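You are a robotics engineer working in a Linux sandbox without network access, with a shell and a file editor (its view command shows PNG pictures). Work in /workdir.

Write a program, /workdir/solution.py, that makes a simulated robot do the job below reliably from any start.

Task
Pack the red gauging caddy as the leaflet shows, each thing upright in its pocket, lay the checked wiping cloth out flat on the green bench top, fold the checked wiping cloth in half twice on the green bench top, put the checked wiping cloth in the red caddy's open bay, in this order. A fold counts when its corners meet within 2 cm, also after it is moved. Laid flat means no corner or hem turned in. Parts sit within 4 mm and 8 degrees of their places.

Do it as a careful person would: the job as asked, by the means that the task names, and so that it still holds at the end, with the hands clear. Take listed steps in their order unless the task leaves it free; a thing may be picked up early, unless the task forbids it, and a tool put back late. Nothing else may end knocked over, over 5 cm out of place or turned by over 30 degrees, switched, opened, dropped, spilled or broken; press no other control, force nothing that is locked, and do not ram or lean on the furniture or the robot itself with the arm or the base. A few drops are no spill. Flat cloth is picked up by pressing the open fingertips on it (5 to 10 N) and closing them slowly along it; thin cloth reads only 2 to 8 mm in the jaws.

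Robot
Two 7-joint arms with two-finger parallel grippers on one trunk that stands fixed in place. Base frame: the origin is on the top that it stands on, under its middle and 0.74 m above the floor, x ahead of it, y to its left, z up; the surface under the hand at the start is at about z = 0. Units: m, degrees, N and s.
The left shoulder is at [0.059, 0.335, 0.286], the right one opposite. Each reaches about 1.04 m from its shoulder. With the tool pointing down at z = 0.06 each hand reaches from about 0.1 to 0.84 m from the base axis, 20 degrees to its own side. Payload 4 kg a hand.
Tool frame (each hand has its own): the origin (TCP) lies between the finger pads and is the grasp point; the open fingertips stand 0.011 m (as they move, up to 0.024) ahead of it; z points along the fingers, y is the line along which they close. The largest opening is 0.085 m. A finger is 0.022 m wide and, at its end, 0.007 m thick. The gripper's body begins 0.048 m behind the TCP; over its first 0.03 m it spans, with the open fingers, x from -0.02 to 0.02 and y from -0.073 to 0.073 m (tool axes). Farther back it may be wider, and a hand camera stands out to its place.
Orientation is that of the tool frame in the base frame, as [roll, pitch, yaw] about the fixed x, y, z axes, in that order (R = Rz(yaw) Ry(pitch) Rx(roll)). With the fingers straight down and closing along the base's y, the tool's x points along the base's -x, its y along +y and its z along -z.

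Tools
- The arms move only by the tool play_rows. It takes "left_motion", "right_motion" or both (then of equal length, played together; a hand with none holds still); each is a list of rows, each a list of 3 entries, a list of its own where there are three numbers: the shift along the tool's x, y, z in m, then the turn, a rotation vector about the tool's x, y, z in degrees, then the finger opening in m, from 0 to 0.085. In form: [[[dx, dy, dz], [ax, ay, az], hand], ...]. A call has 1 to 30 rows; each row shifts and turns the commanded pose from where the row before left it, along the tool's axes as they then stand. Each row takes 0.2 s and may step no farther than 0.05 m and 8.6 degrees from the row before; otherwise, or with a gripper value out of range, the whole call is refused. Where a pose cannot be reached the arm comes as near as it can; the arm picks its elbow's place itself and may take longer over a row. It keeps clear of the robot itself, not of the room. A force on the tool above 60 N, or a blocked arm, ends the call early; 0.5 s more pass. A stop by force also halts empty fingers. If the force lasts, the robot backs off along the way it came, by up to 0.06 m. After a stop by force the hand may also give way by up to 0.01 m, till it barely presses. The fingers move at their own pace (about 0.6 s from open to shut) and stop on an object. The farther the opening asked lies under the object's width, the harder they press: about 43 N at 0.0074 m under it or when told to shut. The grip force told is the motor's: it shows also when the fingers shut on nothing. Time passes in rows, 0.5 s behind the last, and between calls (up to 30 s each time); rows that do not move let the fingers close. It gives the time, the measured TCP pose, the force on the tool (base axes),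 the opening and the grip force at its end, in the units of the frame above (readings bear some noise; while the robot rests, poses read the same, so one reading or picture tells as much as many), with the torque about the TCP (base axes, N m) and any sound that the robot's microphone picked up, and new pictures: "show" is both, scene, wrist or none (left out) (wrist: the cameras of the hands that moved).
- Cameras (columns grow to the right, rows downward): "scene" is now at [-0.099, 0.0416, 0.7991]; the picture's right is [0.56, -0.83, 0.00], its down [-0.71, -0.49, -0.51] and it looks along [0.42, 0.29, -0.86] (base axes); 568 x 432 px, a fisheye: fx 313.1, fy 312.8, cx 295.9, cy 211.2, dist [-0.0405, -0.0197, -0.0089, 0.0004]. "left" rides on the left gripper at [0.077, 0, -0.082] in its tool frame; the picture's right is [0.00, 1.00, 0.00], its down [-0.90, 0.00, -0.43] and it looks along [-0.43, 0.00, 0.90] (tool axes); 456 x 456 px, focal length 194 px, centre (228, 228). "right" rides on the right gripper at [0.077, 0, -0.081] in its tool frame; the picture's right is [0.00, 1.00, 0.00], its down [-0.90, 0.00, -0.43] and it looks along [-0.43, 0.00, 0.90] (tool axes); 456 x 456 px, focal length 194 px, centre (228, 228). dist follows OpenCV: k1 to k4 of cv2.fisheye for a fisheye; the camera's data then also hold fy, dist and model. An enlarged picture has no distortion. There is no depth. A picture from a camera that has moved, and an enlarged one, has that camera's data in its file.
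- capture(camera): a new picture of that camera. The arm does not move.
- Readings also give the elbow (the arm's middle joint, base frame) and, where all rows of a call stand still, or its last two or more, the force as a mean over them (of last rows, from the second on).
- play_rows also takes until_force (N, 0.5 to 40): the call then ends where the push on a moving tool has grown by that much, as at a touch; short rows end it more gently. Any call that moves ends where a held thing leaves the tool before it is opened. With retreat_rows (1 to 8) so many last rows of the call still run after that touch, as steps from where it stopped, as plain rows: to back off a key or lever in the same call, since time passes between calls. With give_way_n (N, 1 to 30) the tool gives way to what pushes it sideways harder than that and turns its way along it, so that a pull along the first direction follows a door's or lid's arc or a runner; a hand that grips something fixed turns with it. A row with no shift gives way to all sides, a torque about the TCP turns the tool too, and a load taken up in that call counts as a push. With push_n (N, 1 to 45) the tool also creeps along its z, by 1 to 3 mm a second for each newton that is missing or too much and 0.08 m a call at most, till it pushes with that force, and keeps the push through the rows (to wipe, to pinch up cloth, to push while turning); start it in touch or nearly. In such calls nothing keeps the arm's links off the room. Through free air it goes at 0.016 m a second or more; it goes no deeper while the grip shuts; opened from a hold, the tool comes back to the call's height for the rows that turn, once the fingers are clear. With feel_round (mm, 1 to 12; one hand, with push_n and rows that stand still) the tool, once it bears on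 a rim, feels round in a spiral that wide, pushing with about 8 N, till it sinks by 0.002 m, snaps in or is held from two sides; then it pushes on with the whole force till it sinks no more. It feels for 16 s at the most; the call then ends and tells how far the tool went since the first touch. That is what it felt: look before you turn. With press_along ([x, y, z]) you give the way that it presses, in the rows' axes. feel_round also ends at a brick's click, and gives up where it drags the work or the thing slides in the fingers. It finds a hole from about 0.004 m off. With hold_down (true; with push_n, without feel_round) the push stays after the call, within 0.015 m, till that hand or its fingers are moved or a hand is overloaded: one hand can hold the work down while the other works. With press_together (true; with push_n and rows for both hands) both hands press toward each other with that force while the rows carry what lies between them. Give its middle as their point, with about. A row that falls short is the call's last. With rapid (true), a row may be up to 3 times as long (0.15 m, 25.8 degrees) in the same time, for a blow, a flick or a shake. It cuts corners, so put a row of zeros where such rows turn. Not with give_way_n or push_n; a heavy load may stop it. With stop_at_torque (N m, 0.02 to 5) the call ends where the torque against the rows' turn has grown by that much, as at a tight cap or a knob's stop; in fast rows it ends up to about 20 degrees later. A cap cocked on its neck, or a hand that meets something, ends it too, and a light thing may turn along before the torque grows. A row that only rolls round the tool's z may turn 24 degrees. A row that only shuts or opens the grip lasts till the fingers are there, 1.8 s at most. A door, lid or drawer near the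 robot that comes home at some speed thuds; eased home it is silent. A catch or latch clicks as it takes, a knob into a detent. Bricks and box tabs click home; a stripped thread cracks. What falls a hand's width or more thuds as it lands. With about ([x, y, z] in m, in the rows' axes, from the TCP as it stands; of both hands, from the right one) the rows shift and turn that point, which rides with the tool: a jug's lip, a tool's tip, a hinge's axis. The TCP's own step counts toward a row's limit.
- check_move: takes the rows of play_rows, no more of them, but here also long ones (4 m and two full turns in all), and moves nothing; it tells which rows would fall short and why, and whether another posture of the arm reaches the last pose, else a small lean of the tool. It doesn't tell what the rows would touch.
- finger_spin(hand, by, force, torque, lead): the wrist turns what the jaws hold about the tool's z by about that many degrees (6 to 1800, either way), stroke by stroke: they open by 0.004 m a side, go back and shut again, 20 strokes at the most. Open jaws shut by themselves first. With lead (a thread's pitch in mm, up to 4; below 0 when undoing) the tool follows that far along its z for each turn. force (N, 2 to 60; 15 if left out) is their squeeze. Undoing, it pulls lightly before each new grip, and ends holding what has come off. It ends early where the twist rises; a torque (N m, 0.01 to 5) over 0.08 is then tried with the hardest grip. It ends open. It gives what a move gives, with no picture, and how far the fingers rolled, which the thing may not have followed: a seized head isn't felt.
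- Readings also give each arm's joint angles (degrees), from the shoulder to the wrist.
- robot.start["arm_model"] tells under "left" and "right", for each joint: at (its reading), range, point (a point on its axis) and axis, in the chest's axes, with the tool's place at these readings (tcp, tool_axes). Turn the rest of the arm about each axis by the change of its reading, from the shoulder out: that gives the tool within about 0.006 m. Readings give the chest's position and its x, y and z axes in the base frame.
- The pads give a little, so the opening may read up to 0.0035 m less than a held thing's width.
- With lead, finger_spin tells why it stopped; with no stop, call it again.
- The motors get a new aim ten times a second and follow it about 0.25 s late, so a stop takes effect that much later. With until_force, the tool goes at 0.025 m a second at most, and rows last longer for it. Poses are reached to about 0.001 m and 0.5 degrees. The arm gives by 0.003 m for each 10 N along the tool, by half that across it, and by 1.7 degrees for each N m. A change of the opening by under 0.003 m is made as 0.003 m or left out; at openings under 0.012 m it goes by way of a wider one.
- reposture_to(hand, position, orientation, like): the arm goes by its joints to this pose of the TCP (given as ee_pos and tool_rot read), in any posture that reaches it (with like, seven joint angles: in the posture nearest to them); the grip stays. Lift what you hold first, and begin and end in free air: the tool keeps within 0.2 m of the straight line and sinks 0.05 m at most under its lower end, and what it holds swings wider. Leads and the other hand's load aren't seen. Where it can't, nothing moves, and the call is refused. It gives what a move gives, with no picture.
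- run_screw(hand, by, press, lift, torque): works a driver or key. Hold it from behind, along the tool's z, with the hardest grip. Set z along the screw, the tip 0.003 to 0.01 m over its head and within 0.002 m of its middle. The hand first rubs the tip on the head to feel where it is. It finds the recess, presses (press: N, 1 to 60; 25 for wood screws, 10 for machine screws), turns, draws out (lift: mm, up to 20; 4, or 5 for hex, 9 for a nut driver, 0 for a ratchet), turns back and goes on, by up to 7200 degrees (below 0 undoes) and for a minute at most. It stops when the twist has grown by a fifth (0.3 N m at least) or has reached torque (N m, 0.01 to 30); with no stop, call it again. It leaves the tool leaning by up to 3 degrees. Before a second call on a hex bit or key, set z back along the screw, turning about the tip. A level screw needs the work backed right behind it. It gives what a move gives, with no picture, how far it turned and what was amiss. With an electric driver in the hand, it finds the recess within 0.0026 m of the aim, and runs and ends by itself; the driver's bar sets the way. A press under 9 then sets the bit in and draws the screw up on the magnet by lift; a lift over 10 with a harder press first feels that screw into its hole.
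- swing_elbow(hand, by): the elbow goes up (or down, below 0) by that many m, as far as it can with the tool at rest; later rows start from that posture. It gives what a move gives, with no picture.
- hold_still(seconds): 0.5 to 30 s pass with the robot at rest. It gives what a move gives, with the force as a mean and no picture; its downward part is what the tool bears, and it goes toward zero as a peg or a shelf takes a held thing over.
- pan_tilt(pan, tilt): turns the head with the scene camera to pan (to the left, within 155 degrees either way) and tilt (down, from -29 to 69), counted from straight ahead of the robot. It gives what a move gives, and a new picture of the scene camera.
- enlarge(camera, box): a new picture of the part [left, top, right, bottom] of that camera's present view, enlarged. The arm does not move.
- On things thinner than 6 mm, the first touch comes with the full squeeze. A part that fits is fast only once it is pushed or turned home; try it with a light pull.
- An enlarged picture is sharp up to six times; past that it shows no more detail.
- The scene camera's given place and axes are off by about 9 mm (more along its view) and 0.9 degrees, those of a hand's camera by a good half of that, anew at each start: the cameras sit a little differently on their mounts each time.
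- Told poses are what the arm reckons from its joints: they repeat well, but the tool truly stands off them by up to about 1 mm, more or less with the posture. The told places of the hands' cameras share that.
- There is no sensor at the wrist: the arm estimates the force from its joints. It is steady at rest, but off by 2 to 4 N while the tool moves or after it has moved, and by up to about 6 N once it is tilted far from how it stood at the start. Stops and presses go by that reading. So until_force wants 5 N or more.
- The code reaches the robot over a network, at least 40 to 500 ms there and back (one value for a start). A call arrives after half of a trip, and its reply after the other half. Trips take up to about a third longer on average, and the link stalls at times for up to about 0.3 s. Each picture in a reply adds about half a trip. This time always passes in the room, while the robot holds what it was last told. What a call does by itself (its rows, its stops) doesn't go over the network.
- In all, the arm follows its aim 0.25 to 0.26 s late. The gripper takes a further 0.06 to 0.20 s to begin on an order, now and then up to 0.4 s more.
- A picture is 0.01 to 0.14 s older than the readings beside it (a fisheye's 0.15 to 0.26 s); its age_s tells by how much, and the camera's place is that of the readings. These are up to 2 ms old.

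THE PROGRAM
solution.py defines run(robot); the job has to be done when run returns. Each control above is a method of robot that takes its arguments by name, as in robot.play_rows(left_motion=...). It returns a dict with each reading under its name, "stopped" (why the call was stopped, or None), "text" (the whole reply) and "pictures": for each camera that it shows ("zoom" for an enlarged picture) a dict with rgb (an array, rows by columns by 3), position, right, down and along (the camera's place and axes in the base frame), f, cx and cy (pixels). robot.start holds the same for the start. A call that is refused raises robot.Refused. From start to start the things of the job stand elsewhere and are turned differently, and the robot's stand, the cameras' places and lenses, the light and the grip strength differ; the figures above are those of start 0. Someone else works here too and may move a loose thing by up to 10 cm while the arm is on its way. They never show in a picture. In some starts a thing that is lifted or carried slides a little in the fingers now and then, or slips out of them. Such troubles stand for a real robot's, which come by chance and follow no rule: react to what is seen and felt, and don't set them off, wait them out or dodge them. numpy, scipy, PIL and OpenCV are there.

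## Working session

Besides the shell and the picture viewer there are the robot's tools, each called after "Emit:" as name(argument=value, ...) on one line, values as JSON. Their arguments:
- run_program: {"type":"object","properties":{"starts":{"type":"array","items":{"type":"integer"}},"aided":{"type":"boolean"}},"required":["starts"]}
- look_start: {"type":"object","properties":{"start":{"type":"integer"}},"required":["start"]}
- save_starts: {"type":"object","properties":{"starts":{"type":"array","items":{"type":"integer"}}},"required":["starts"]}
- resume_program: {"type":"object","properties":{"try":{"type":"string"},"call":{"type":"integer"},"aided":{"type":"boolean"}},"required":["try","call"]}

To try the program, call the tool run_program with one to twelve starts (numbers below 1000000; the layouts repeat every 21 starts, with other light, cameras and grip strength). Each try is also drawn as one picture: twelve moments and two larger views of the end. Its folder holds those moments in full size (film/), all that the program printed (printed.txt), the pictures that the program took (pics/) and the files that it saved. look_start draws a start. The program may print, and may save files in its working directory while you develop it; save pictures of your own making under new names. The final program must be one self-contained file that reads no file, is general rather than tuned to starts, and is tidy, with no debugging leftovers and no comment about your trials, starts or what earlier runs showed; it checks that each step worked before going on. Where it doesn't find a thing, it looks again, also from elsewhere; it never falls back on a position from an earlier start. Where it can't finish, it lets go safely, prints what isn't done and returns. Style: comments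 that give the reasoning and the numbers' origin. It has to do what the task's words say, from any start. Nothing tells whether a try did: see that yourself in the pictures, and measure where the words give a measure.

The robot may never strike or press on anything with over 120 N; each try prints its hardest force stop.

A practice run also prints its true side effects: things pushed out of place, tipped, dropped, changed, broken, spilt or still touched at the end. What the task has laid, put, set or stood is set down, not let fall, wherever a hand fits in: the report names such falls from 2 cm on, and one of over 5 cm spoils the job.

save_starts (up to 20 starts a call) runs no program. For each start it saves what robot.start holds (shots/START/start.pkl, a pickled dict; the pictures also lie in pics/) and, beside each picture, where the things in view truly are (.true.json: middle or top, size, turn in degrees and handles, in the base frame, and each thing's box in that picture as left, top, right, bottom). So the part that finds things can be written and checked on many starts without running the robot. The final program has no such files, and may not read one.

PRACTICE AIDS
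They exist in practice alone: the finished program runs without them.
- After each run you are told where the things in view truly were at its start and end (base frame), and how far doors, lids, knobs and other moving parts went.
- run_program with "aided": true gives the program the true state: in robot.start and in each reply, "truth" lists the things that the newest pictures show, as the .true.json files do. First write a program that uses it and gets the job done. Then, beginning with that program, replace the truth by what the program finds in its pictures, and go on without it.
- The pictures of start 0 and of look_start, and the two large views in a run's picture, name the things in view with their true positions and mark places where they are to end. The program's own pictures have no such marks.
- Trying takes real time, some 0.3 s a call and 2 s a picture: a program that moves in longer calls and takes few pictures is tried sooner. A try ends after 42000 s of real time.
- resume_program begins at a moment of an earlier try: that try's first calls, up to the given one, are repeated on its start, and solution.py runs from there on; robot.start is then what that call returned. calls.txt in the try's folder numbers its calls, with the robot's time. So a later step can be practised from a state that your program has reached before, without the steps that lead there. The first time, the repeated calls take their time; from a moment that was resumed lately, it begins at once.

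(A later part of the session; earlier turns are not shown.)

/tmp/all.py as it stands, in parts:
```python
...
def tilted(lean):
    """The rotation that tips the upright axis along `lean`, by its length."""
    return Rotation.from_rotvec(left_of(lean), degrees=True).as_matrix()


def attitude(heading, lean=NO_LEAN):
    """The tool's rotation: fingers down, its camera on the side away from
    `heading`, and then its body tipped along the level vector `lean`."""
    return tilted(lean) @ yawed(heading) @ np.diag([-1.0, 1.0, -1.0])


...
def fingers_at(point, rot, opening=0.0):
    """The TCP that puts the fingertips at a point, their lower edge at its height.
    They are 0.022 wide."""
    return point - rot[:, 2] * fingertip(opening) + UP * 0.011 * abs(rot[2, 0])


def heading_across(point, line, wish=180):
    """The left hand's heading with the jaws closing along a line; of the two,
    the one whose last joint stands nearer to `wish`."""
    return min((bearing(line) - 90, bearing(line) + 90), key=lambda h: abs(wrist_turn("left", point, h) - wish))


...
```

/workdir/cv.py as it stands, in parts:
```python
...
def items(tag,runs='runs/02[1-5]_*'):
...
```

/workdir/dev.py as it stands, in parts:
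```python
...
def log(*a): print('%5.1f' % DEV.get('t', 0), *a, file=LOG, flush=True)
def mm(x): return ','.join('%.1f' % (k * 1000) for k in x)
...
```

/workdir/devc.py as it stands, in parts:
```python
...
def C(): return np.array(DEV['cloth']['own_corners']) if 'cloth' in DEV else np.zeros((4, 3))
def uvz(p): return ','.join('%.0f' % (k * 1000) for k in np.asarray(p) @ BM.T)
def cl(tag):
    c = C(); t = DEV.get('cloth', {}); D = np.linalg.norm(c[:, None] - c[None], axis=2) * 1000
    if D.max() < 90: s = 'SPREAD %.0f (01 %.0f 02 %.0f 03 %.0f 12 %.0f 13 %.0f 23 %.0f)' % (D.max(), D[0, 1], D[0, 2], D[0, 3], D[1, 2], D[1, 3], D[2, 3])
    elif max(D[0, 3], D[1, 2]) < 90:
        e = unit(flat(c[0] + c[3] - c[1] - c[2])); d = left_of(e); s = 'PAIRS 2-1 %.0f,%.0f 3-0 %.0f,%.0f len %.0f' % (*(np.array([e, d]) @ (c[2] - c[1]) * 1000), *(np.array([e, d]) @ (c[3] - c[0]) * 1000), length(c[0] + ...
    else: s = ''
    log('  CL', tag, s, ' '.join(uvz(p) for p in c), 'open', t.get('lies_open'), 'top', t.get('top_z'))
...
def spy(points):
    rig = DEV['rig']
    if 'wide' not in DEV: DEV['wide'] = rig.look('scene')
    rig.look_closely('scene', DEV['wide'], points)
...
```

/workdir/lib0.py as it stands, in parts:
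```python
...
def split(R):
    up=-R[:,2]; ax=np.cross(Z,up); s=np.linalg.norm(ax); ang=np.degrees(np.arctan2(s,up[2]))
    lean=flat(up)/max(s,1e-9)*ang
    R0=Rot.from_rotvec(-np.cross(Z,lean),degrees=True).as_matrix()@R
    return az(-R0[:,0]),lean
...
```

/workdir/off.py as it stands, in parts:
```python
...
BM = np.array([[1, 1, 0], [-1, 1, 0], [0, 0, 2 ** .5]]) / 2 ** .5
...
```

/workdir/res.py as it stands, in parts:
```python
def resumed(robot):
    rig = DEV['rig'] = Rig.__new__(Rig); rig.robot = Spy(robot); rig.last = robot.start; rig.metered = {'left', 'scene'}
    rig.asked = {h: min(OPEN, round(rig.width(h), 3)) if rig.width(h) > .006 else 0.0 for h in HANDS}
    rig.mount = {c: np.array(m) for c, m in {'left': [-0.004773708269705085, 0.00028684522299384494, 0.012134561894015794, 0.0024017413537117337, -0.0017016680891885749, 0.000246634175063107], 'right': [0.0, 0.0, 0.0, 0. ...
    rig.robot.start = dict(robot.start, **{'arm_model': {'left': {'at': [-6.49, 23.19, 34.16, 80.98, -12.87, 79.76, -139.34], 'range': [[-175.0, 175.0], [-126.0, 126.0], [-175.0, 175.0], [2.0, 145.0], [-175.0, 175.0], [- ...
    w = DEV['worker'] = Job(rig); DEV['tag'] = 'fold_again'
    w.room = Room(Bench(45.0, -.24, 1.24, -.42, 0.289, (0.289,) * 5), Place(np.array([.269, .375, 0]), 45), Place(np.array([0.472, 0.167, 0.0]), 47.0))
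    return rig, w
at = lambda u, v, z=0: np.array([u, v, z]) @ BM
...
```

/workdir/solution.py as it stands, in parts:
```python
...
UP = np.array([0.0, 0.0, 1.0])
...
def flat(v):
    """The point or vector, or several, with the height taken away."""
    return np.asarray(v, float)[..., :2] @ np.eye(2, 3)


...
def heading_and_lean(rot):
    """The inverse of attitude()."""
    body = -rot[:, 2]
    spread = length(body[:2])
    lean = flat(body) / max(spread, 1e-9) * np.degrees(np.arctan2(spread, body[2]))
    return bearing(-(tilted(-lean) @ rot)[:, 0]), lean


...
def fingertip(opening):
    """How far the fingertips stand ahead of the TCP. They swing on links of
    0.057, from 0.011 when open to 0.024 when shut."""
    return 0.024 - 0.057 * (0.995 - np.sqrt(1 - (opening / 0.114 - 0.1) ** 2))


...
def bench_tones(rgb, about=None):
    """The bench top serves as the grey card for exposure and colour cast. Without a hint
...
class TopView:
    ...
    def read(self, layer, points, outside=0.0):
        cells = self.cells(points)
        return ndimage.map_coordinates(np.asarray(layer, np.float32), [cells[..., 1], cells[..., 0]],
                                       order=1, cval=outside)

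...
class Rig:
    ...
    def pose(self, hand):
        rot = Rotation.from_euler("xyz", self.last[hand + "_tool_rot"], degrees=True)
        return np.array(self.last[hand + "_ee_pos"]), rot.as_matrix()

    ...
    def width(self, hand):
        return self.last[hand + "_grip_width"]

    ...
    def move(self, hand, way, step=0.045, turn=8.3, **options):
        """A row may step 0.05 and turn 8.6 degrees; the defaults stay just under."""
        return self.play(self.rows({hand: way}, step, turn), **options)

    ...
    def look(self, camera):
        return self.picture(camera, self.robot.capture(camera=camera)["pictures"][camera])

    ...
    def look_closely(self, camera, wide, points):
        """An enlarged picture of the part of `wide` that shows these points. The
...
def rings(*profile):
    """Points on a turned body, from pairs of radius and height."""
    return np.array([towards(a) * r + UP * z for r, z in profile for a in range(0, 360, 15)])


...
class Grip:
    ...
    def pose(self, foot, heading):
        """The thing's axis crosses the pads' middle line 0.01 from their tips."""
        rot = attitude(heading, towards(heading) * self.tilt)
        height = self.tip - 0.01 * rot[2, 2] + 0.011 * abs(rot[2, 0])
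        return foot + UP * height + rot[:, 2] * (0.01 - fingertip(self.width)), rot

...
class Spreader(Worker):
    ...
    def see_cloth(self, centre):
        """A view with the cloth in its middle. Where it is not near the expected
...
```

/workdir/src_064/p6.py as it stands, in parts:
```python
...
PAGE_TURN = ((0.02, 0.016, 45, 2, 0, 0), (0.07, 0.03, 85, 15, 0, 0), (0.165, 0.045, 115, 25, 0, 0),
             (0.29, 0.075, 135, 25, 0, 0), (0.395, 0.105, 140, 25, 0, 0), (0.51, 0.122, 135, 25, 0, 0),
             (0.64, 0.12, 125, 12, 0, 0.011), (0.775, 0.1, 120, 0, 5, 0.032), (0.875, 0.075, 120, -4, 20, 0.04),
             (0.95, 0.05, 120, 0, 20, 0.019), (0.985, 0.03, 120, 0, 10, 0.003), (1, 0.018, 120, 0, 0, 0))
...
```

View /tmp/a.png

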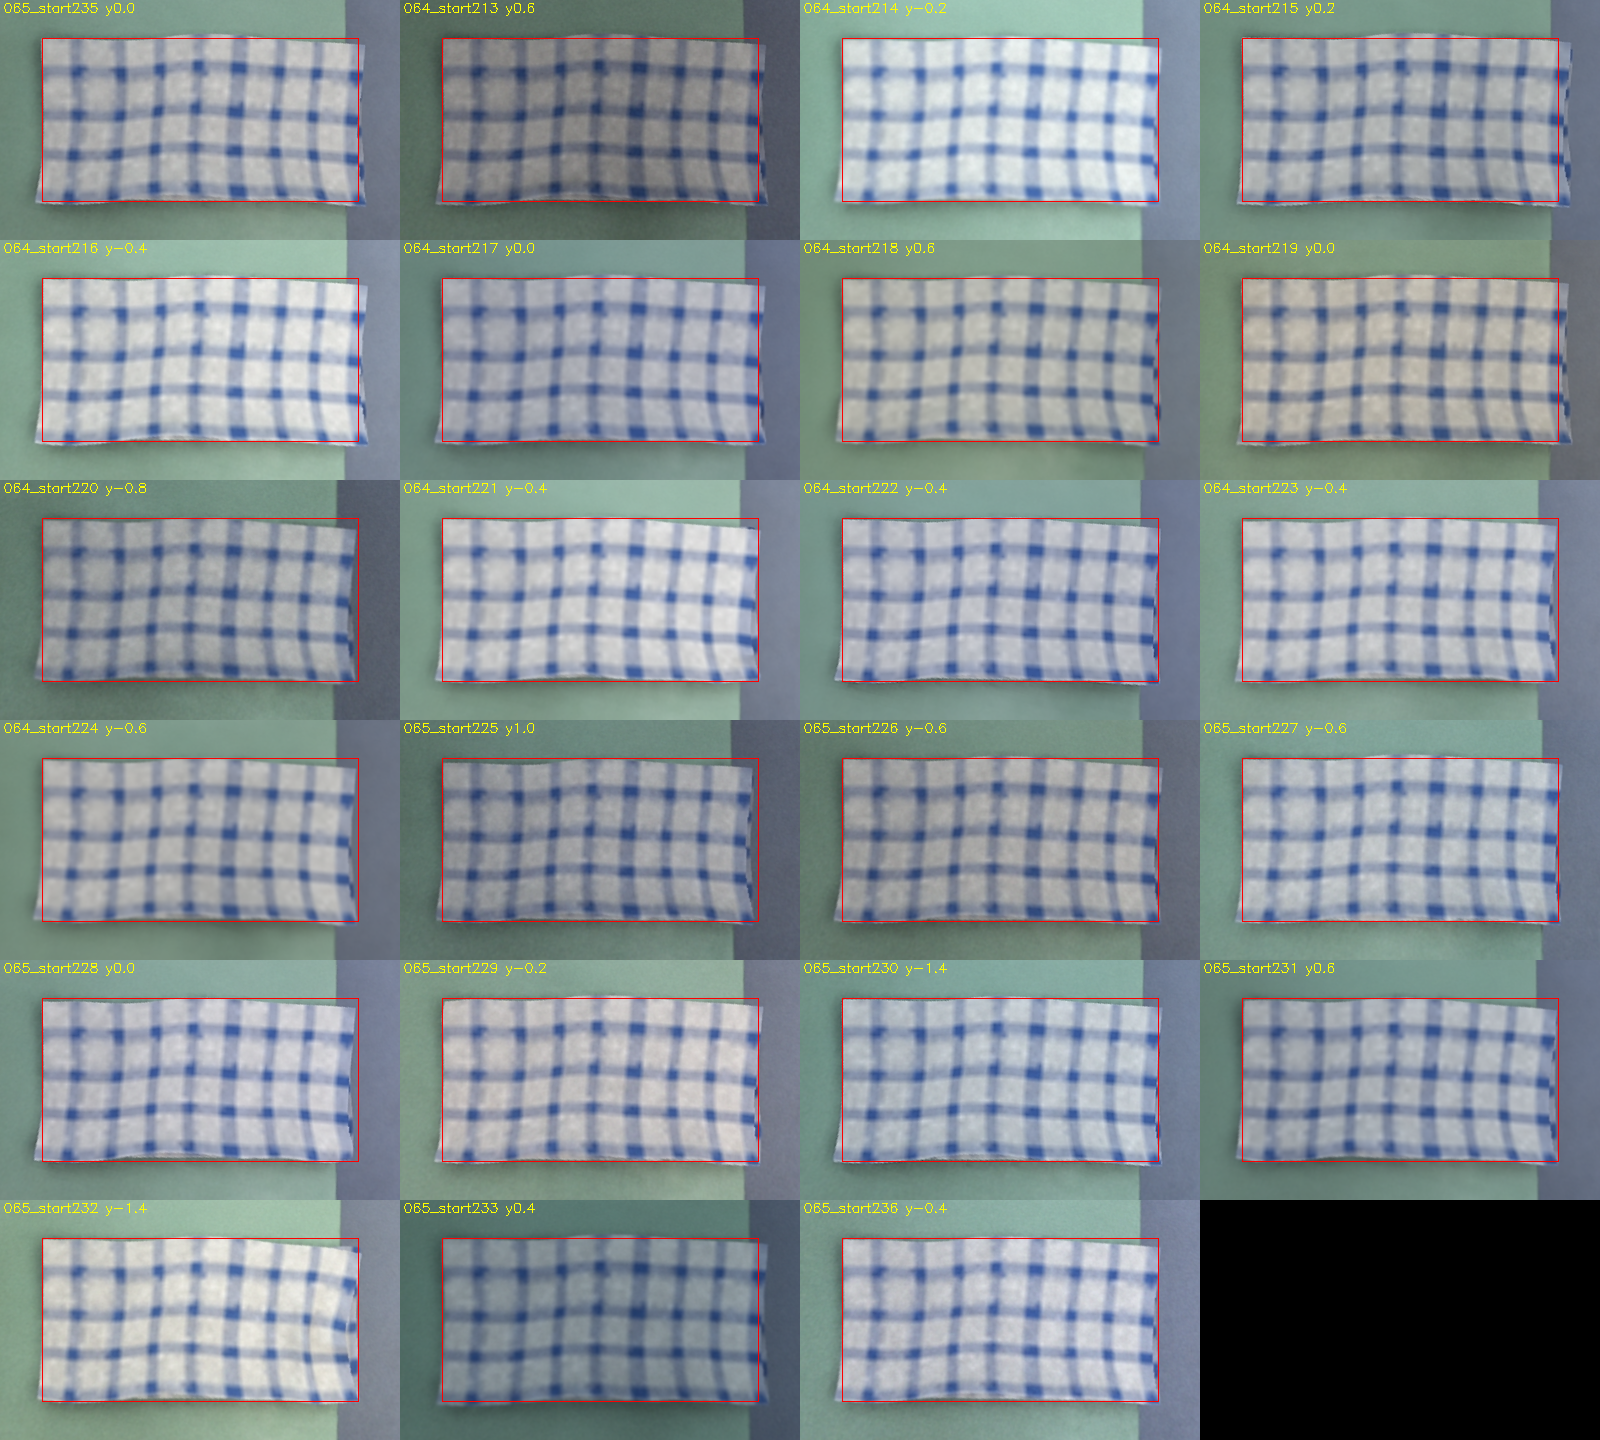

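```bash
cd /workdir; cat > t63.py <<'EOF'
import glob,sys,os
for run in sorted(glob.glob('runs/06[45]_*')):
    if not os.path.exists(run+'/calls.txt'): continue
    L=[l.split() for l in open(run+'/calls.txt')]
    t=[float(l[1]) for l in L]; k=[l[3] for l in L]
    groups=[];cur=[]
    for i in range(1,len(L)):
        if k[i]=='capture':
            groups.append(cur);cur=[]
        elif k[i]!='enlarge': cur.append('%.1f'%(t[i]-t[i-1])+('' if k[i]=='play_rows' else k[i][0]))
    print(run[-3:],' | '.join(' '.join(g) for g in groups[-4:]))
EOF
python t63.py; sed -n 1,135p src/p1.py
```

```text
213 2.9 1.9 1.6 1.2 1.5 2.5 | 4.9 2.0 1.3 2.5 7.0 3.3 3.4 2.9 | 2.9 1.1 1.7 5.9 1.3 3.4 | 4.3 2.0 1.3 2.6 6.6 3.7 5.6 3.1 2.6
214 3.6 0.9 1.2 5.0 1.0 2.2 | 4.4 1.5 1.0 2.2 6.6 2.9 3.0 2.4 | 2.3 0.7 1.3 5.4 0.9 3.0 | 3.7 1.5 1.0 2.0 6.1 3.4 5.2 2.7 2.2
215 2.5 1.0 1.4 0.9 1.1 2.3 | 4.6 1.8 1.1 2.4 6.7 3.1 3.1 2.7 | 2.5 0.9 1.4 5.5 1.1 3.1 | 3.9 1.7 1.1 2.4 6.3 3.7 5.3 2.9 3.1
216 3.6 0.7 1.3 5.2 1.0 2.2 | 4.3 1.8 1.0 2.2 6.6 3.0 2.8 2.5 | 2.5 0.9 1.3 5.6 1.0 3.0 | 3.8 1.5 1.0 2.0 6.2 3.6 5.2 2.7 2.4
217 3.6 0.8 1.2 5.2 1.0 2.2 | 4.3 1.6 1.0 2.0 6.6 3.0 2.9 2.4 | 2.4 0.8 1.2 5.6 1.0 2.9 | 3.9 1.8 1.0 2.2 6.2 3.4 5.2 2.8 2.2
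218 4.7 1.9 1.2 2.6 6.9 3.4 3.3 3.0 | 2.7 1.1 1.5 5.4 1.4 3.2 | 3.5 1.0 1.6 1.0 1.4 3.2 | 4.1 2.0 1.2 2.5 6.5 3.9 5.4 3.0 2.7
219 3.6 0.8 1.3 5.2 1.0 2.2 | 4.2 1.6 1.0 2.2 7.4 3.1 3.7 2.4 | 2.6 0.8 1.2 5.6 1.0 3.0 | 3.8 1.6 1.0 2.1 6.2 3.6 5.2 2.8 3.5
220 4.5 0.9 1.5 5.3 1.3 2.4 | 4.5 1.9 1.2 2.4 6.8 3.1 2.9 2.5 | 2.5 0.9 1.4 5.7 1.3 3.1 | 4.1 1.7 1.1 2.1 6.5 3.5 5.3 2.9 2.5
221 3.7 0.9 1.4 5.3 1.2 2.4 | 4.3 1.8 1.1 2.3 6.7 3.1 2.9 2.5 | 2.5 0.9 1.4 5.5 1.1 3.1 | 4.1 1.8 1.1 2.4 6.5 3.5 5.3 2.9 2.3
222 3.6 0.8 1.3 5.1 1.0 2.2 | 4.3 1.8 0.9 2.0 6.6 3.0 2.9 2.6 | 2.4 0.8 1.2 5.6 0.9 3.0 | 3.7 1.6 1.0 2.2 6.1 3.4 5.2 2.8 2.3
223 3.7 0.9 1.4 5.3 1.2 2.3 | 4.4 1.7 1.1 2.4 6.7 3.1 3.1 2.5 | 2.5 0.9 1.4 5.7 1.1 3.1 | 3.9 1.7 1.1 2.3 6.3 3.5 5.3 2.9 3.3
224 3.8 0.9 1.4 5.3 1.3 2.3 | 4.4 1.9 1.1 2.3 6.9 3.1 3.0 2.9 | 2.5 1.0 1.3 5.7 1.1 3.2 | 3.9 1.7 1.1 2.4 6.5 3.5 5.3 2.9 2.3
225 3.8 1.0 1.4 5.2 1.1 3.1 | 4.5 1.8 1.2 2.1 6.8 3.1 2.9 2.5 | 2.5 0.9 1.3 5.6 1.1 3.1 | 4.1 1.8 1.0 2.4 6.4 3.6 5.3 2.9 2.3
226 3.9 1.0 1.4 5.4 1.1 2.4 | 4.7 1.7 1.2 2.3 7.0 3.1 3.2 3.0 | 2.9 1.0 1.5 5.7 1.2 3.2 | 4.1 1.8 1.2 2.5 6.4 3.5 5.4 3.0 2.2
227 3.6 0.9 1.4 5.2 1.1 2.2 | 4.2 1.7 1.1 2.1 6.8 3.1 2.8 2.7 | 2.5 0.8 1.4 5.6 1.0 3.1 | 4.0 1.6 1.0 2.2 6.3 3.4 5.3 2.9 2.4
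228 4.0 1.2 1.5 5.4 1.2 2.5 | 4.5 2.0 1.2 2.5 7.0 3.2 3.0 2.7 | 2.7 1.0 1.4 5.4 1.3 3.2 | 4.1 1.8 1.4 2.3 6.4 3.7 5.5 3.0 2.6
229 3.8 1.2 1.4 5.3 1.3 2.4 | 4.6 1.7 1.1 2.5 6.7 3.3 3.7 2.5 | 2.7 1.0 1.4 5.7 1.2 3.1 | 4.1 1.9 1.1 2.3 6.4 3.6 5.4 2.9 2.5
230 3.6 0.7 1.2 5.2 0.9 2.2 | 4.1 1.5 1.0 2.4 6.6 3.1 2.6 2.3 | 2.4 0.7 1.2 5.6 0.9 3.0 | 3.8 1.5 1.1 2.4 6.1 3.4 5.1 2.8 2.1
231 3.7 0.8 1.3 5.3 1.0 2.3 | 4.6 1.6 1.1 2.4 6.6 3.0 2.9 2.4 | 2.4 0.9 1.2 5.5 1.1 3.0 | 4.0 1.6 1.1 2.3 6.2 3.4 5.3 2.8 2.2
232 3.9 1.1 1.6 5.2 1.2 2.4 | 5.5 2.5 1.2 2.2 6.8 4.0 3.0 2.9 | 2.9 1.0 1.5 5.6 1.2 3.2 | 4.0 2.0 1.2 2.6 6.4 3.6 5.5 3.0 2.6
233 3.5 0.8 1.2 5.2 1.1 2.1 | 4.3 1.6 0.9 2.2 6.7 3.0 2.9 2.6 | 2.4 0.7 1.2 5.6 1.1 2.9 | 3.7 1.5 1.0 2.1 6.2 3.3 5.3 2.7 2.1
235 2.7 0.8 1.5 7.8 | 3.5 6.3 1.4 2.6 3.4 5.8 3.0 | 4.4 0.9 1.4 5.2 1.0 2.2 | 4.3 1.6 1.0 2.1 6.6 3.0 2.7 2.6
236 4.5 0.8 1.3 5.2 1.0 2.3 | 4.4 1.7 1.0 2.7 6.6 3.0 3.2 3.4 | 3.1 1.0 1.3 5.5 1.0 3.0 | 3.8 1.6 1.1 2.3 6.2 3.7 5.2 3.0 2.2


# ---------------------------------------------------------------- moving and looking

# The robot stops with these words also when cloth that clung to an open finger drops off.
LEFT_THE_TOOL = "left the tool"


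def turning(begin, change, count):
    """The tool's rotation before each of `count` even steps of its heading and
    lean, and each step as a rotation vector in the tool's own axes."""
    rots = np.array([attitude(state[0], state[1:]) for state in np.linspace(begin, begin + change, count + 1)])
    return rots[:-1], Rotation.from_matrix(np.swapaxes(rots[:-1], 1, 2) @ rots[1:]).as_rotvec(degrees=True)


class Rig:
    """The robot, driven by poses in the base frame. A way is a list of stations:
    the TCP's place, the tool's rotation and the opening (None: as before)."""

    def __init__(self, robot):
        self.robot = robot
        self.last = robot.start
        self.asked = {hand: OPEN for hand in HANDS}
        self.mount = {camera: np.zeros(6) for camera in HANDS + ("scene",)}
        self.card = {camera: bench_tones(robot.start["pictures"][camera]["rgb"]) for camera in self.mount}
        self.metered = set()

    def pose(self, hand):
        rot = Rotation.from_euler("xyz", self.last[hand + "_tool_rot"], degrees=True)
        return np.array(self.last[hand + "_ee_pos"]), rot.as_matrix()

    def is_at(self, hand, point, within):
        return length(self.pose(hand)[0] - point) < within

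    def is_turned(self, hand, rot):
        return Rotation.from_matrix(self.pose(hand)[1].T @ rot).magnitude() < np.radians(4)

    def width(self, hand):
        return self.last[hand + "_grip_width"]

    def rows(self, ways, step, turn):
        """Rows for one or both hands along their ways, in step with each other.
        The tool turns the way round that keeps the last joint off its stop."""
        rows = {hand: [] for hand in ways}
        now = {hand: (*self.pose(hand), self.asked[hand]) for hand in ways}
        for stations in zip(*ways.values()):
            legs, count = {}, 1
            for hand, (goal, rot, opening) in zip(ways, stations):
                point, before, was = now[hand]
                now[hand] = (goal, before if rot is None else rot, was if opening is None else opening)
                (heading, lean), (new_heading, new_lean) = map(heading_and_lean, (before, now[hand][1]))
                swing = (wrist_turn(hand, goal, new_heading) - wrist_turn(hand, point, heading)
                         + wrap(bearing(goal - SHOULDER[hand]) - bearing(point - SHOULDER[hand])))
                legs[hand] = (goal - point, np.array([heading, *lean]), np.array([swing, *(new_lean - lean)]))
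                # Turning and leaning add up unevenly, so the fastest quarter counts.
                angle = 4.12 * np.linalg.norm(turning(*legs[hand][1:], 4)[1], axis=1).max()
                count = max(count, int(np.ceil(max(length(goal - point) / step, angle / turn))))
            for hand, (shift, begin, change) in legs.items():
                rows[hand] += [[(rot.T @ shift / count).tolist(), twist.tolist(), float(now[hand][2])]
                               for rot, twist in zip(*turning(begin, change, count))]
        return rows

    def play(self, rows, **options):
        """Play rows, 30 to a call. Gives the reason for an early stop, or None."""
        for first in range(0, len(next(iter(rows.values()))), 30):
            part = {hand + "_motion": rows[hand][first:first + 30] for hand in rows}
            self.last = self.robot.play_rows(**part, **options)
            for hand in rows:
                self.asked[hand] = part[hand + "_motion"][-1][2]
            if self.last["stopped"]:
                return self.last["stopped"]
        return None

    def move(self, hand, way, step=0.045, turn=8.3, **options):
        """A row may step 0.05 and turn 8.6 degrees; the defaults stay just under."""
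        return self.play(self.rows({hand: way}, step, turn), **options)

    def jaws(self, hand, openings, **options):
        """Stand still and go through these openings, one to a row."""
        return self.play({hand: [[[0, 0, 0], [0, 0, 0], float(w)] for w in openings]}, **options)

    def rise(self, hand, height, opening=None):
        """Go straight up to that height, unless the TCP is higher already."""
        point = self.pose(hand)[0]
        way = [(flat(point) + UP * max(height, point[2]), None, opening)]
        if LEFT_THE_TOOL in (self.move(hand, way) or ""):
            self.move(hand, way)

    def joints(self, hand):
        return np.array(self.last[hand + "_joint angles"])

    def is_twisted(self, hand):
        """Rows let the elbow drift to one side, until a joint meets its stop."""
        return abs(self.joints(hand)[2]) > 40

    def pose_at(self, hand, joints):
        """The tool's pose at these joint angles, by the arm's model."""
        model = self.robot.start["arm_model"][hand]
        point, rot = np.array(model["tcp"]), np.array(model["tool_axes"]).T
        for axis, on, at, angle in list(zip(model["axis"], model["point"], model["at"], joints))[::-1]:
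            turn = Rotation.from_rotvec(unit(axis) * (angle - at), degrees=True).as_matrix()
            point, rot = on + turn @ (point - on), turn @ rot
        return point + self.robot.start["chest position"], rot

    def untwist(self, hand, point, rot):
        """Go by the joints to a pose in free air, with the elbow straight over the
        line from shoulder to wrist. The two arms count their turns opposite ways.
        Where the robot refuses so wide a swing, it is made in parts."""
        sign = 1 if hand == "right" else -1
        swing = bearing(point - rot[:, 2] * WRIST_TO_TCP - SHOULDER[hand])
        roll = wrist_turn(hand, point, heading_and_lean(rot)[0]) - 180
        like = np.array([sign * swing, 20, 0, 70, 0, 90 - length(heading_and_lean(rot)[1]) * 0.7, sign * roll])
        for parts in (1, 3, 5):
            between = np.linspace(self.joints(hand), like, parts + 1)[1:]
            poses = [self.pose_at(hand, joints) for joints in between[:-1]] + [(point, rot)]
            try:
                for joints, (at, turned) in zip(between, poses):
                    self.last = self.robot.reposture_to(
                        hand=hand, position=at.tolist(), like=joints.tolist(),
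                        orientation=Rotation.from_matrix(turned).as_euler("xyz", degrees=True).tolist())
                return
            except self.robot.Refused:
                continue

    def can_follow(self, hand, way):
        rows = self.rows({hand: way}, 1.0, 60)[hand]
        try:
            reply = self.robot.check_move(**{hand + "_motion": rows})
        except self.robot.Refused:
            return False
        return not reply.get(hand + " hand would fall short")

    def picture(self, camera, data):
        axes = np.array([data["right"], data["down"], data["along"]]).T
        carrier = axes if camera == "scene" else self.pose(camera)[1]
```

```bash
cd /workdir; cat mk2.py mkres.py; cat res.py | head -30; cat e27.py | head -30; sed -n 60,90p dev.py; sed -n 135,175p src/p1.py
```

```text
# mk2.py [exp.py] -> solution.py = src/p*.py (+ dev.py + exp)
import sys,glob
s=''.join(open(f).read() for f in sorted(glob.glob('/workdir/src/p*.py')))
if len(sys.argv)>1: s+=open('/workdir/dev.py').read()+''.join(open(f).read() for f in sys.argv[1:])
open('/workdir/solution.py','w').write(s); compile(s,'solution.py','exec')
# mkres.py RUN -> res.py : state of a try, for resuming in the cloth phase
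from off import *
import re,sys
run=sys.argv[1]; L=open(f'runs/{run}/log.txt').read(); D=recs(run)
mount={c:[d['mount'] for d in D if d['camera']==c][-1] for c in ('left','right','scene')}
card={c:bench_tones(cv2.imread(f'runs/{run}/pics/000_{c}.png')[:,:,::-1]).tolist() for c in mount}
edge,byaw=map(float,(re.findall(r'edge ([\d.]+) byaw ([\d.]+)',L) or [(289,45)])[-1]); R=room(D)
import pickle; S=pickle.load(open('shots/900/start.pkl','rb')); MODEL=json.loads(json.dumps({k:S[k] for k in ('arm_model','chest position')},default=lambda x:np.array(x).tolist()))
open('res.py','w').write(f'''
def resumed(robot):
    rig = DEV['rig'] = Rig.__new__(Rig); rig.robot = Spy(robot); rig.last = robot.start; rig.metered = {{'left', 'scene'}}
    rig.asked = {{h: min(OPEN, round(rig.width(h), 3)) if rig.width(h) > .006 else 0.0 for h in HANDS}}
    rig.mount = {{c: np.array(m) for c, m in {mount}.items()}}; rig.card = {{c: np.array(m) for c, m in {card}.items()}}
    rig.robot.start = dict(robot.start, **{MODEL})
    w = DEV['worker'] = Job(rig); DEV['tag'] = 'fold_again'
    w.room = Room(Bench({byaw}, -.24, 1.24, -.42, {edge/1000}, ({edge/1000},) * 5), Place(np.array([.269, .375, 0]), 45), Place(np.array({R.leaflet.at.tolist()}), {R.leaflet.yaw}))
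    return rig, w
at = lambda u, v, z=0: np.array([u, v, z]) @ BM
SH = []
def snap(view, tag):
    im = cv2.resize(np.ascontiguousarray(view.rgb[100:-100, 100:-100, ::-1]).astype(np.uint8), (330, 330)); cv2.putText(im, str(tag), (3, 14), 0, .5, (0, 0, 255), 1); SH.append(im)
    cv2.imwrite('strip.png', np.hstack((SH + [SH[0] * 0] * 4)[:4]))
''')

def resumed(robot):
    rig = DEV['rig'] = Rig.__new__(Rig); rig.robot = Spy(robot); rig.last = robot.start; rig.metered = {'left', 'scene'}
    rig.asked = {h: min(OPEN, round(rig.width(h), 3)) if rig.width(h) > .006 else 0.0 for h in HANDS}
    rig.mount = {c: np.array(m) for c, m in {'left': [-0.004773708269705085, 0.00028684522299384494, 0.012134561894015794, 0.0024017413537117337, -0.0017016680891885749, 0.000246634175063107], 'right': [0.0, 0.0, 0.0, 0.0, 0.0, 0.0], 'scene': [-0.002111210113078381, 0.0003119354740137326, -0.005514290493477865, -0.001063703846888473, -0.002470971647758381, 0.0036062947391942517]}.items()}; rig.card = {c: np.array(m) for c, m in {'left': [5.034872531890869, -0.07611656188964844, 0.11759662628173828], 'right': [5.139321804046631, -0.08656048774719238, 0.13864517211914062], 'scene': [4.92551326751709, -0.03548562526702881, 0.12769603729248047]}.items()}
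    rig.robot.start = dict(robot.start, **{'arm_model': {'left': {'at': [-6.49, 23.19, 34.16, 80.98, -12.87, 79.76, -139.34], 'range': [[-175.0, 175.0], [-126.0, 126.0], [-175.0, 175.0], [2.0, 145.0], [-175.0, 175.0], [-117.0, 117.0], [-175.0, 175.0]], 'point': [[0.06, 0.33, -0.1283], [0.0594, 0.3353, 0.0], [0.141, 0.351, 0.1934], [0.2271, 0.3555, 0.3854], [0.3863, 0.4846, 0.347], [0.4654, 0.5526, 0.3282], [0.4653, 0.5527, 0.1607]], 'axis': [[0.0, 0.0, -1.0], [-0.113, 0.9936, 0.0], [0.3912, 0.0445, 0.9192], [-0.6063, 0.7639, 0.221], [0.7451, 0.6428, -0.1776], [-0.653, 0.7574, 0.0019], [-0.0011, 0.0016, -1.0]], 'slides': [False, False, False, False, False, False, False], 'tcp': [0.4651, 0.553, 0.0187], 'tool_axes': [[-1.0, -0.0018, 0.0011], [-0.0018, 1.0, 0.0016], [-0.0011, 0.0016, -1.0]]}, 'right': {'at': [48.77, 23.36, 0.49, 76.96, -0.18, 79.66, 131.8], 'range': [[-175.0, 175.0], [-126.0, 126.0], [-175.0, 175.0], [2.0, 145.0], [-175.0, 175.0], [-117.0, 117.0], [-175.0, 175.0]], 'point': [[0.06, -0.33, -0.1283], [0.064, -0.3335, 0.0], [0.1238, -0.275, 0.1932], [0.174, -0.208, 0.3863], [0.3057, -0.0507, 0.3489], [0.3749, 0.0272, 0.3299], [0.3749, 0.0273, 0.1624]], 'axis': [[0.0, 0.0, 1.0], [-0.7521, 0.659, 0.0], [-0.2614, -0.2983, -0.918], [-0.7469, 0.6649, -0.0034], [-0.6546, -0.7344, 0.1792], [-0.7465, 0.6654, -0.0003], [-0.0004, 0.0, 1.0]], 'slides': [False, False, False, False, False, False, False], 'tcp': [0.3749, 0.0273, 0.0204], 'tool_axes': [[-1.0, -0.0015, -0.0004], [-0.0015, 1.0, 0.0], [0.0004, 0.0, -1.0]]}}, 'chest position': [-0.0001, 0.0, 0.2858]})
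    w = DEV['worker'] = Job(rig); DEV['tag'] = 'fold_again'
    w.room = Room(Bench(45.0, -.24, 1.24, -.42, 0.289, (0.289,) * 5), Place(np.array([.269, .375, 0]), 45), Place(np.array([0.472, 0.167, 0.0]), 47.0))
    return rig, w
at = lambda u, v, z=0: np.array([u, v, z]) @ BM
SH = []
def snap(view, tag):
    im = cv2.resize(np.ascontiguousarray(view.rgb[100:-100, 100:-100, ::-1]).astype(np.uint8), (330, 330)); cv2.putText(im, str(tag), (3, 14), 0, .5, (0, 0, 255), 1); SH.append(im)
    cv2.imwrite('strip.png', np.hstack((SH + [SH[0] * 0] * 4)[:4]))
def run(robot):
    rig, w = resumed(robot); DEV['tag'] = 'pack'
    try:
        w.room.holder = np.array([.117, -.018, 0])
        w.room.things = [Thing(BOTTLE, Place(w.seat(0), 45), True), Thing(TAPE, Place(np.array([.125, .218, 0]), 89)), Thing(GREEN_TUB, Place(np.array([.137, .08, 0]))), Thing(PINK_TUB, Place(np.array([.235, .012, 0]))),
            Thing(WEIGHT, Place(np.array([.058, .053, 0]))), Thing(TORCH, Place(np.array([.219, .145, 0]))), Thing(THERMOMETER, Place(np.array([.117, -.018, .004]))), Thing(FALLEN[BOTTLE][0], Place(np.array([.0269, .2411, 0]), 66))]
        w.pack_step(1); log('DONE')
    except Exception: log(traceback.format_exc())
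            s.seen(r)
            if name == 'play_rows' and (r['stopped'] or 'feel_round' in k or 'until_force' in k and DEV.get('verbose')):
                h = 'left' if 'left_motion' in k else 'right'
                log('   #%d' % DEV['n'], h, 'feel' if 'feel_round' in k else '', mm(r[h + '_ee_pos']), 'w %.1f' % (r[h + '_grip_width'] * 1000), 'F', np.array(r[h + '_ft_force']), str(r['stopped'])[:70])
            for cam, p in (r.get('pictures') or {}).items():
                c = k.get('camera', cam); f = 'p%03d_%s%s.png' % (DEV['n'], c, 'Z' if cam == 'zoom' else '')
                cv2.imwrite(f, p['rgb'][:, :, ::-1])
                print(json.dumps(dict(file=f, camera=c, t=DEV.get('t'), tag=DEV.get('tag'), mount=DEV['rig'].mount[c].tolist() if 'rig' in DEV else None, rot=s.last.get(c + '_tool_rot'), pos=s.last.get(c + '_ee_pos'), width=s.last.get(c + '_grip_width'), truth=r.get('truth'),
                                      cam={a: np.array(x).tolist() for a, x in p.items() if a != 'rgb'}), default=lambda x: np.array(x).tolist()), file=DAT, flush=True)
            return r
        return call
_move = Rig.move
def move(self, hand, way, *a, **k):
    r = _move(self, hand, way, *a, **k); e = self.pose(hand)[0] - way[-1][0]
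    if not r and length(e) > .008 and 'push_n' not in k: log('   SHORT', hand, mm(e), self.last[hand + '_joint angles'])
    return r
Rig.move = move
def truth_err(thing):
    T = DEV['truth'].get(thing.kind.name, [])
    return min((flat(thing.place.at - t['centre']) for t in T), key=length)[:2] if T else []
        carrier = axes if camera == "scene" else self.pose(camera)[1]
        return Picture(data, carrier, self.mount[camera], self.card[camera])

    def look(self, camera):
        return self.picture(camera, self.robot.capture(camera=camera)["pictures"][camera])

    def enlarge(self, camera, wide, middle, half):
        size = np.array(wide.rgb.shape[1::-1])
        half = int(np.clip(half, 40, size.min() // 2))
        x, y = np.clip(middle, half, size - half).astype(int).tolist()
        reply = self.robot.enlarge(camera=camera, box=[x - half, y - half, x + half, y + half])
        return self.picture(camera, reply["pictures"]["zoom"])

    def meter(self, camera, wide):
        """A camera's enlargements keep the exposure of their first three. In strong
        light these show the brightest patch, or the bench would later clip to white."""
        self.metered.add(camera)
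        brightness = cv2.blur(wide.rgb[..., 1], (81, 81))
        for _ in range(3 * (brightness.max() > 170)):
            self.enlarge(camera, wide, np.unravel_index(brightness.argmax(), brightness.shape)[::-1], 40)

    def look_closely(self, camera, wide, points):
        """An enlarged picture of the part of `wide` that shows these points. The
        exposure flickers by a tenth, so a much clipped one is taken again."""
        if camera not in self.metered:
            self.meter(camera, wide)
        pixels, pictures = wide.pixel(points), []
        while len(pictures) < 4 and all(picture.clipped > 0.15 for picture in pictures):
            pictures.append(self.enlarge(camera, wide, (pixels.min(0) + pixels.max(0)) / 2,
                                         np.ptp(pixels, axis=0).max() / 2 + 6))
        return min(pictures, key=lambda picture: picture.clipped)
```

```bash
cd /workdir; python - <<'EOF'
import re,cv2,numpy as np
from off import *
s=open('res.py').read()
card={c:bench_tones(cv2.imread(f'runs/065_start235/pics/000_{c}.png')[:,:,::-1]).tolist() for c in ('left','right','scene')}
s=re.sub(r"    rig\.mount = .*\n", "    rig.mount = {c: np.zeros(6) for c in ('left','right','scene')}; rig.card = {c: np.array(m) for c, m in %r.items()}\n"%card, s)
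s=s.replace('np.array([0.472, 0.167, 0.0]), 47.0','np.array([0.548, 0.133, 0.0]), 41.0')
open('res.py','w').write(s)
EOF
cat > e28.py <<'EOF'
def state(rig, tag):
    p, R = rig.pose('left'); log(tag, 'tip', uvz(p + R[:, 2] * fingertip(0)), 'w %.1f' % (rig.width('left') * 1000), 'F', np.array(rig.last['left_ft_force']) @ BM.T, 'hl', heading_and_lean(R)); cl(tag)
def run(robot):
    rig, w = resumed(robot)
    try:
        log(robot.start.get('stopped'), robot.start.get('text', '')[:400])
        wide = rig.look('left'); state(rig, 'held')
        point, rot = rig.pose('left')
        rig.look_closely('left', wide, flat(point) + rings((0.1, 0)))
        spy(flat(point) + rings((0.2, 0)))
        back = point - rot[:, 2] * 0.045
        rig.move("left", [(point, rot, 0.038)] * 3, step=0.015); rig.look('left'); state(rig, 'opened')
        rig.move("left", [(back, rot, None)], step=0.015); rig.look('left'); state(rig, 'back')
        rig.move("left", [(back + UP * 0.04, rot, None)], step=0.015); rig.look('left'); state(rig, 'up')
        w.see_cloth(at(.735, .07))
    except Exception: log(traceback.format_exc())
EOF
python mk2.py devc.py res.py e28.py; sed -n 299,304p runs/065_start235/calls.txt
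```

```text
299 480.3 s play_rows
300 481.9 s play_rows
301 482.9 s play_rows
302 485.0 s play_rows
303 491.6 s play_rows
304 494.6 s play_rows
```

Emit:
resume_program(try="065_start235", call=303, aided=true)

```text
start 235: the program ran to its end; ended at 500 s after 13 calls; force stops 0; side effects: none; picture: runs/066_start235/film.png
truly, at the start (base frame, m): dip bottle middle [0.115, 0.092, 0.048], turned 76.0 degrees; dip bottle middle [0.188, 0.162, 0.048], turned 27.0 degrees; dip tape middle [-0.004, 0.152, 0.032], turned -93.0 degrees; water paste tub middle [0.192, -0.087, 0.026], turned 45.0 degrees; fuel paste tub middle [0.182, 0.045, 0.029], turned -81.0 degrees; dip weight middle [0.28, 0.075, 0.044], turned 96.0 degrees; safety torch middle [0.114, 0.245, 0.048], turned 115.0 degrees; cased thermometer middle [0.117, -0.018, 0.072], turned -135.0 degrees; checked wiping cloth middle [0.536, 0.587, 0.004], its own corners [[0.488, 0.621, 0.002], [0.333, 0.5, 0.014], [0.628, 0.589, 0.002], [0.737, 0.661, 0.001]], 70% lying open; green bench top top [0.403, 0.304, 0.0], turned -135.0 degrees; red caddy's open bay top [0.218, 0.425, 0.004], turned -135.0 degrees; leaflet middle [0.548, 0.133, 0.133], turned -139.0 degrees; gauging caddy middle [0.269, 0.375, 0.019], turned -135.0 degrees
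truly, at the end (base frame, m): dip bottle middle [0.411, 0.328, 0.056], turned 151.0 degrees; dip bottle middle [0.368, 0.284, 0.056], turned 102.0 degrees; dip tape middle [0.309, 0.232, 0.04], turned -136.0 degrees; water paste tub middle [0.361, 0.382, 0.034], turned 136.0 degrees; fuel paste tub middle [0.324, 0.345, 0.037], turned 54.0 degrees; dip weight middle [0.288, 0.317, 0.052], turned 171.0 degrees; safety torch middle [0.261, 0.284, 0.056], turned -161.0 degrees; cased thermometer middle [0.317, 0.283, 0.076], turned -59.0 degrees; checked wiping cloth middle [0.449, 0.583, 0.006], its own corners [[0.518, 0.581, 0.007], [0.575, 0.57, 0.001], [0.585, 0.571, 0.01], [0.517, 0.551, 0.003]], 33% lying open; red caddy's open bay top [0.218, 0.425, 0.004], turned -135.0 degrees; gauging caddy middle [0.269, 0.375, 0.019], turned -135.0 degrees
```

```bash
cd /workdir; cp final_064.py solution.py; cat runs/066*/log.txt | cut -c1-600; ls runs/066*/*.png
```

```text
  0.0 None t: 491.6
left_ee_pos: [0.4703, 0.5713, 0.1245]
left_tool_rot: [-148.9, -5.3, 47.0]
left_ft_force: [2.6, -0.2, -2.4]
left_wrist_torque: [0.32, 0.26, 0.35]
left_grip_width: 0.0024
left_gripper_force: 35.5
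left_joint angles: [17.2, 52.7, 54.4, 89.6, -10.9, 61.4, -16.6]
left_elbow: [0.385, 0.238, 0.5369]
right_ee_pos: [0.555, 0.1606, 0.7205]
right_tool_rot: [179.0, -74.7, 45.8]
right_ft_force: [-0.9, 
  0.0 held tip 738,84,104 w 2.4 F [ 1.7 -2.  -2.4] hl (-131.52422694744456, array([ 19.5, -24.7,   0. ]))
  0.0   CL held PAIRS 2-1 -9,-4 3-0 -12,-3 len 146 773,78,126 810,-4,1 817,-10,10 781,69,118 open 0.3 top 0.126
493.6 opened tip 738,84,104 w 38.4 F [ 1.6 -1.9 -2.3] hl (-131.52422694744456, array([ 19.5, -24.7,   0. ]))
493.6   CL opened SPREAD 71 (01 58 02 68 03 30 12 13 13 61 23 71) 777,45,7 810,-4,1 817,-10,10 755,24,3 open 0.33 top 0.032
494.9 back tip 736,61,142 w 38.4 F [ 0.2  0.8 -3.8] hl (-131.49634446106162, array([ 19.5, -24.8,   0. ]))
494.9   CL back SPREAD 71 (01 58 02 68 03 30 12 13 13 61 23 71) 777,45,7 810,-4,1 817,-10,10 755,24,3 open 0.33 top 0.032
496.3 up tip 735,61,183 w 38.4 F [ 0.2 -1.8 -2. ] hl (-131.52422694744456, array([ 19.5, -24.7,   0. ]))
496.3   CL up SPREAD 71 (01 58 02 68 03 30 12 13 13 61 23 71) 777,45,7 810,-4,1 817,-10,10 755,24,3 open 0.33 top 0.032
499.8 see #13 area 0.35 mid 728,85,0 edge 289.0 byaw 45.0 edge err -0.0
499.8   CL seen SPREAD 71 (01 58 02 68 03 30 12 13 13 61 23 71) 777,45,7 810,-4,1 817,-10,10 755,24,3 open 0.33 top 0.032
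runs/066_start235/film.png
runs/066_start235/p001_left.png
runs/066_start235/p002_leftZ.png
runs/066_start235/p003_scene.png
runs/066_start235/p004_sceneZ.png
runs/066_start235/p006_left.png
runs/066_start235/p008_left.png
runs/066_start235/p010_left.png
runs/066_start235/p012_left.png
runs/066_start235/p013_leftZ.png
```

```bash
cd /workdir; cat > e29.py <<'EOF'
def state(rig, tag):
    p, R = rig.pose('left'); tip = p + R[:, 2] * fingertip(0); log(tag, 'tip', uvz(tip), 'w %.1f' % (rig.width('left') * 1000), 'corners in tool', ' '.join(mm((c - tip) @ R) for c in C()[[0, 3]])); cl(tag)
def run(robot):
    rig, w = resumed(robot)
    try:
        rig.look('left'); state(rig, 'held')
        inward, spine = at(0, -1), at(-1, 0)
        start, end = at(.7645, .2895), at(.767, -.0005)
        heading = heading_across(start, inward); log('heading', heading)
        for share, height, pitch, twist, roll, aside in PAGE_TURN[7:]:
            rot = tilted(spine * roll) @ attitude(heading + twist, inward * (pitch - 90))
            rig.move('left', [(fingers_at(start + (end - start) * share + spine * aside + UP * height, rot), rot, None)], step=0.015)
            wide = rig.look('left'); state(rig, 'st%.3f' % share)
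        point, rot = rig.pose('left')
        rig.look_closely('left', wide, flat(point) + rings((0.1, 0)))
        spy(flat(point) + rings((0.2, 0)))
        back = point - rot[:, 2] * 0.045
        rig.move("left", [(point, rot, 0.038)] * 3 + [(back, rot, None), (back + UP * 0.04, rot, None)], step=0.015)
        w.see_cloth(at(.735, .07))
    except Exception: log(traceback.format_exc())
EOF
python mk2.py devc.py res.py e29.py; grep -h -A14 "== fold_again" runs/062_start20[1-4]/log.txt | grep "rect\|overhang\|gripped\|SPREAD" | cut -c1-170
```

```text
699.5   rect 776,59,0 yaw 8.2 true in rect 166,-65 -148,-72 -153,-80 166,-69
714.0   rect 735,149,0 yaw 89.6 true in rect 160,-69 -149,-75 -154,-83 161,-73
723.5   overhang 763,290,2 w 2.5 True F [ 3.  -2.1  1.9] tip 764,290,3
723.5   CL gripped PAIRS 2-1 -5,-8 3-0 -1,-5 len 313 804,310,2 808,-1,1 816,-6,11 809,310,6 open 0.51 top 0.017
739.5   CL seen SPREAD 12 (01 8 02 12 03 6 12 11 13 9 23 8) 805,-7,7 809,-3,1 817,-9,5 809,-11,5 open 0.27 top 0.03
739.5   rect 734,68,0 yaw 89.8 true in rect -75,-71 -70,-75 -77,-83 -79,-75
739.5   rect 734,68,0 yaw 89.8 true in rect -75,-71 -70,-75 -77,-83 -79,-75
509.0   rect 773,63,0 yaw 7.8 true in rect 168,-65 -148,-71 -152,-80 167,-70
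526.1   rect 736,150,0 yaw 89.6 true in rect 160,-69 -150,-73 -153,-82 161,-74
538.6   overhang 764,290,2 w 2.4 True F [-3.7  0.6  5.5] tip 765,290,3
538.6   CL gripped PAIRS 2-1 -4,-9 3-0 -1,-4 len 312 806,311,3 808,-0,1 817,-4,12 810,310,6 open 0.51 top 0.017
555.8   CL seen SPREAD 13 (01 6 02 13 03 7 12 12 13 7 23 6) 808,-3,7 809,-3,1 818,-9,4 812,-8,5 open 0.27 top 0.03
555.8   rect 735,71,0 yaw 90.6 true in rect -75,-71 -75,-73 -81,-82 -80,-76
555.8   rect 735,71,0 yaw 90.6 true in rect -75,-71 -75,-73 -81,-82 -80,-76
397.4   rect 776,66,0 yaw 8.2 true in rect 164,-65 -150,-74 -154,-81 164,-70
411.5   rect 736,149,0 yaw 90.0 true in rect 158,-69 -150,-74 -154,-81 160,-73
420.8   overhang 764,290,2 w 2.3 True F [-1.3 -0.6  3.3] tip 763,290,3
420.8   CL gripped PAIRS 2-1 -4,-7 3-0 1,-5 len 312 805,308,2 810,-1,1 817,-6,12 810,309,5 open 0.51 top 0.017
435.9   CL seen SPREAD 10 (01 6 02 10 03 5 12 9 13 7 23 5) 810,-5,7 811,-4,1 817,-11,3 813,-8,5 open 0.27 top 0.03
435.9   rect 736,71,0 yaw 90.2 true in rect -76,-73 -75,-74 -82,-80 -80,-76
435.9   rect 736,71,0 yaw 90.2 true in rect -76,-73 -75,-74 -82,-80 -80,-76
512.3   rect 778,61,0 yaw 10.6 true in rect 163,-65 -151,-72 -154,-79 163,-66
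529.6   rect 735,146,0 yaw 90.2 true in rect 161,-70 -149,-73 -152,-81 164,-72
541.4   overhang 762,289,2 w 2.4 True F [-1.1  1.7 -2.4] tip 763,290,3
541.4   CL gripped PAIRS 2-1 -4,-8 3-0 -2,-2 len 314 804,310,1 809,-3,1 817,-6,11 806,308,10 open 0.51 top 0.017
557.4   CL seen SPREAD 10 (01 8 02 5 03 5 12 9 13 10 23 7) 812,-11,6 810,-5,1 817,-11,3 811,-15,4 open 0.26 top 0.031
557.4   rect 735,66,0 yaw 90.0 true in rect -76,-77 -71,-74 -76,-81 -81,-76
557.4   rect 735,66,0 yaw 90.0 true in rect -76,-77 -71,-74 -76,-81 -81,-76
```

Emit:
resume_program(try="065_start235", call=303, aided=true)

```text
start 235: the program ran to its end; ended at 504 s after 18 calls; force stops 0; side effects: none; picture: runs/067_start235/film.png
truly, at the start (base frame, m): dip bottle middle [0.115, 0.092, 0.048], turned 76.0 degrees; dip bottle middle [0.188, 0.162, 0.048], turned 27.0 degrees; dip tape middle [-0.004, 0.152, 0.032], turned -93.0 degrees; water paste tub middle [0.192, -0.087, 0.026], turned 45.0 degrees; fuel paste tub middle [0.182, 0.045, 0.029], turned -81.0 degrees; dip weight middle [0.28, 0.075, 0.044], turned 96.0 degrees; safety torch middle [0.114, 0.245, 0.048], turned 115.0 degrees; cased thermometer middle [0.117, -0.018, 0.072], turned -135.0 degrees; checked wiping cloth middle [0.536, 0.587, 0.004], its own corners [[0.488, 0.621, 0.002], [0.333, 0.5, 0.014], [0.628, 0.589, 0.002], [0.737, 0.661, 0.001]], 70% lying open; green bench top top [0.403, 0.304, 0.0], turned -135.0 degrees; red caddy's open bay top [0.218, 0.425, 0.004], turned -135.0 degrees; leaflet middle [0.548, 0.133, 0.133], turned -139.0 degrees; gauging caddy middle [0.269, 0.375, 0.019], turned -135.0 degrees
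truly, at the end (base frame, m): dip bottle middle [0.411, 0.328, 0.056], turned 151.0 degrees; dip bottle middle [0.368, 0.284, 0.056], turned 102.0 degrees; dip tape middle [0.309, 0.232, 0.04], turned -136.0 degrees; water paste tub middle [0.361, 0.382, 0.034], turned 136.0 degrees; fuel paste tub middle [0.324, 0.345, 0.037], turned 54.0 degrees; dip weight middle [0.288, 0.317, 0.052], turned 171.0 degrees; safety torch middle [0.261, 0.284, 0.056], turned -161.0 degrees; cased thermometer middle [0.317, 0.283, 0.076], turned -59.0 degrees; checked wiping cloth middle [0.483, 0.562, 0.006], its own corners [[0.584, 0.554, 0.007], [0.583, 0.577, 0.001], [0.594, 0.577, 0.005], [0.593, 0.553, 0.001]], 27% lying open; red caddy's open bay top [0.218, 0.425, 0.004], turned -135.0 degrees; gauging caddy middle [0.269, 0.375, 0.019], turned -135.0 degrees
```

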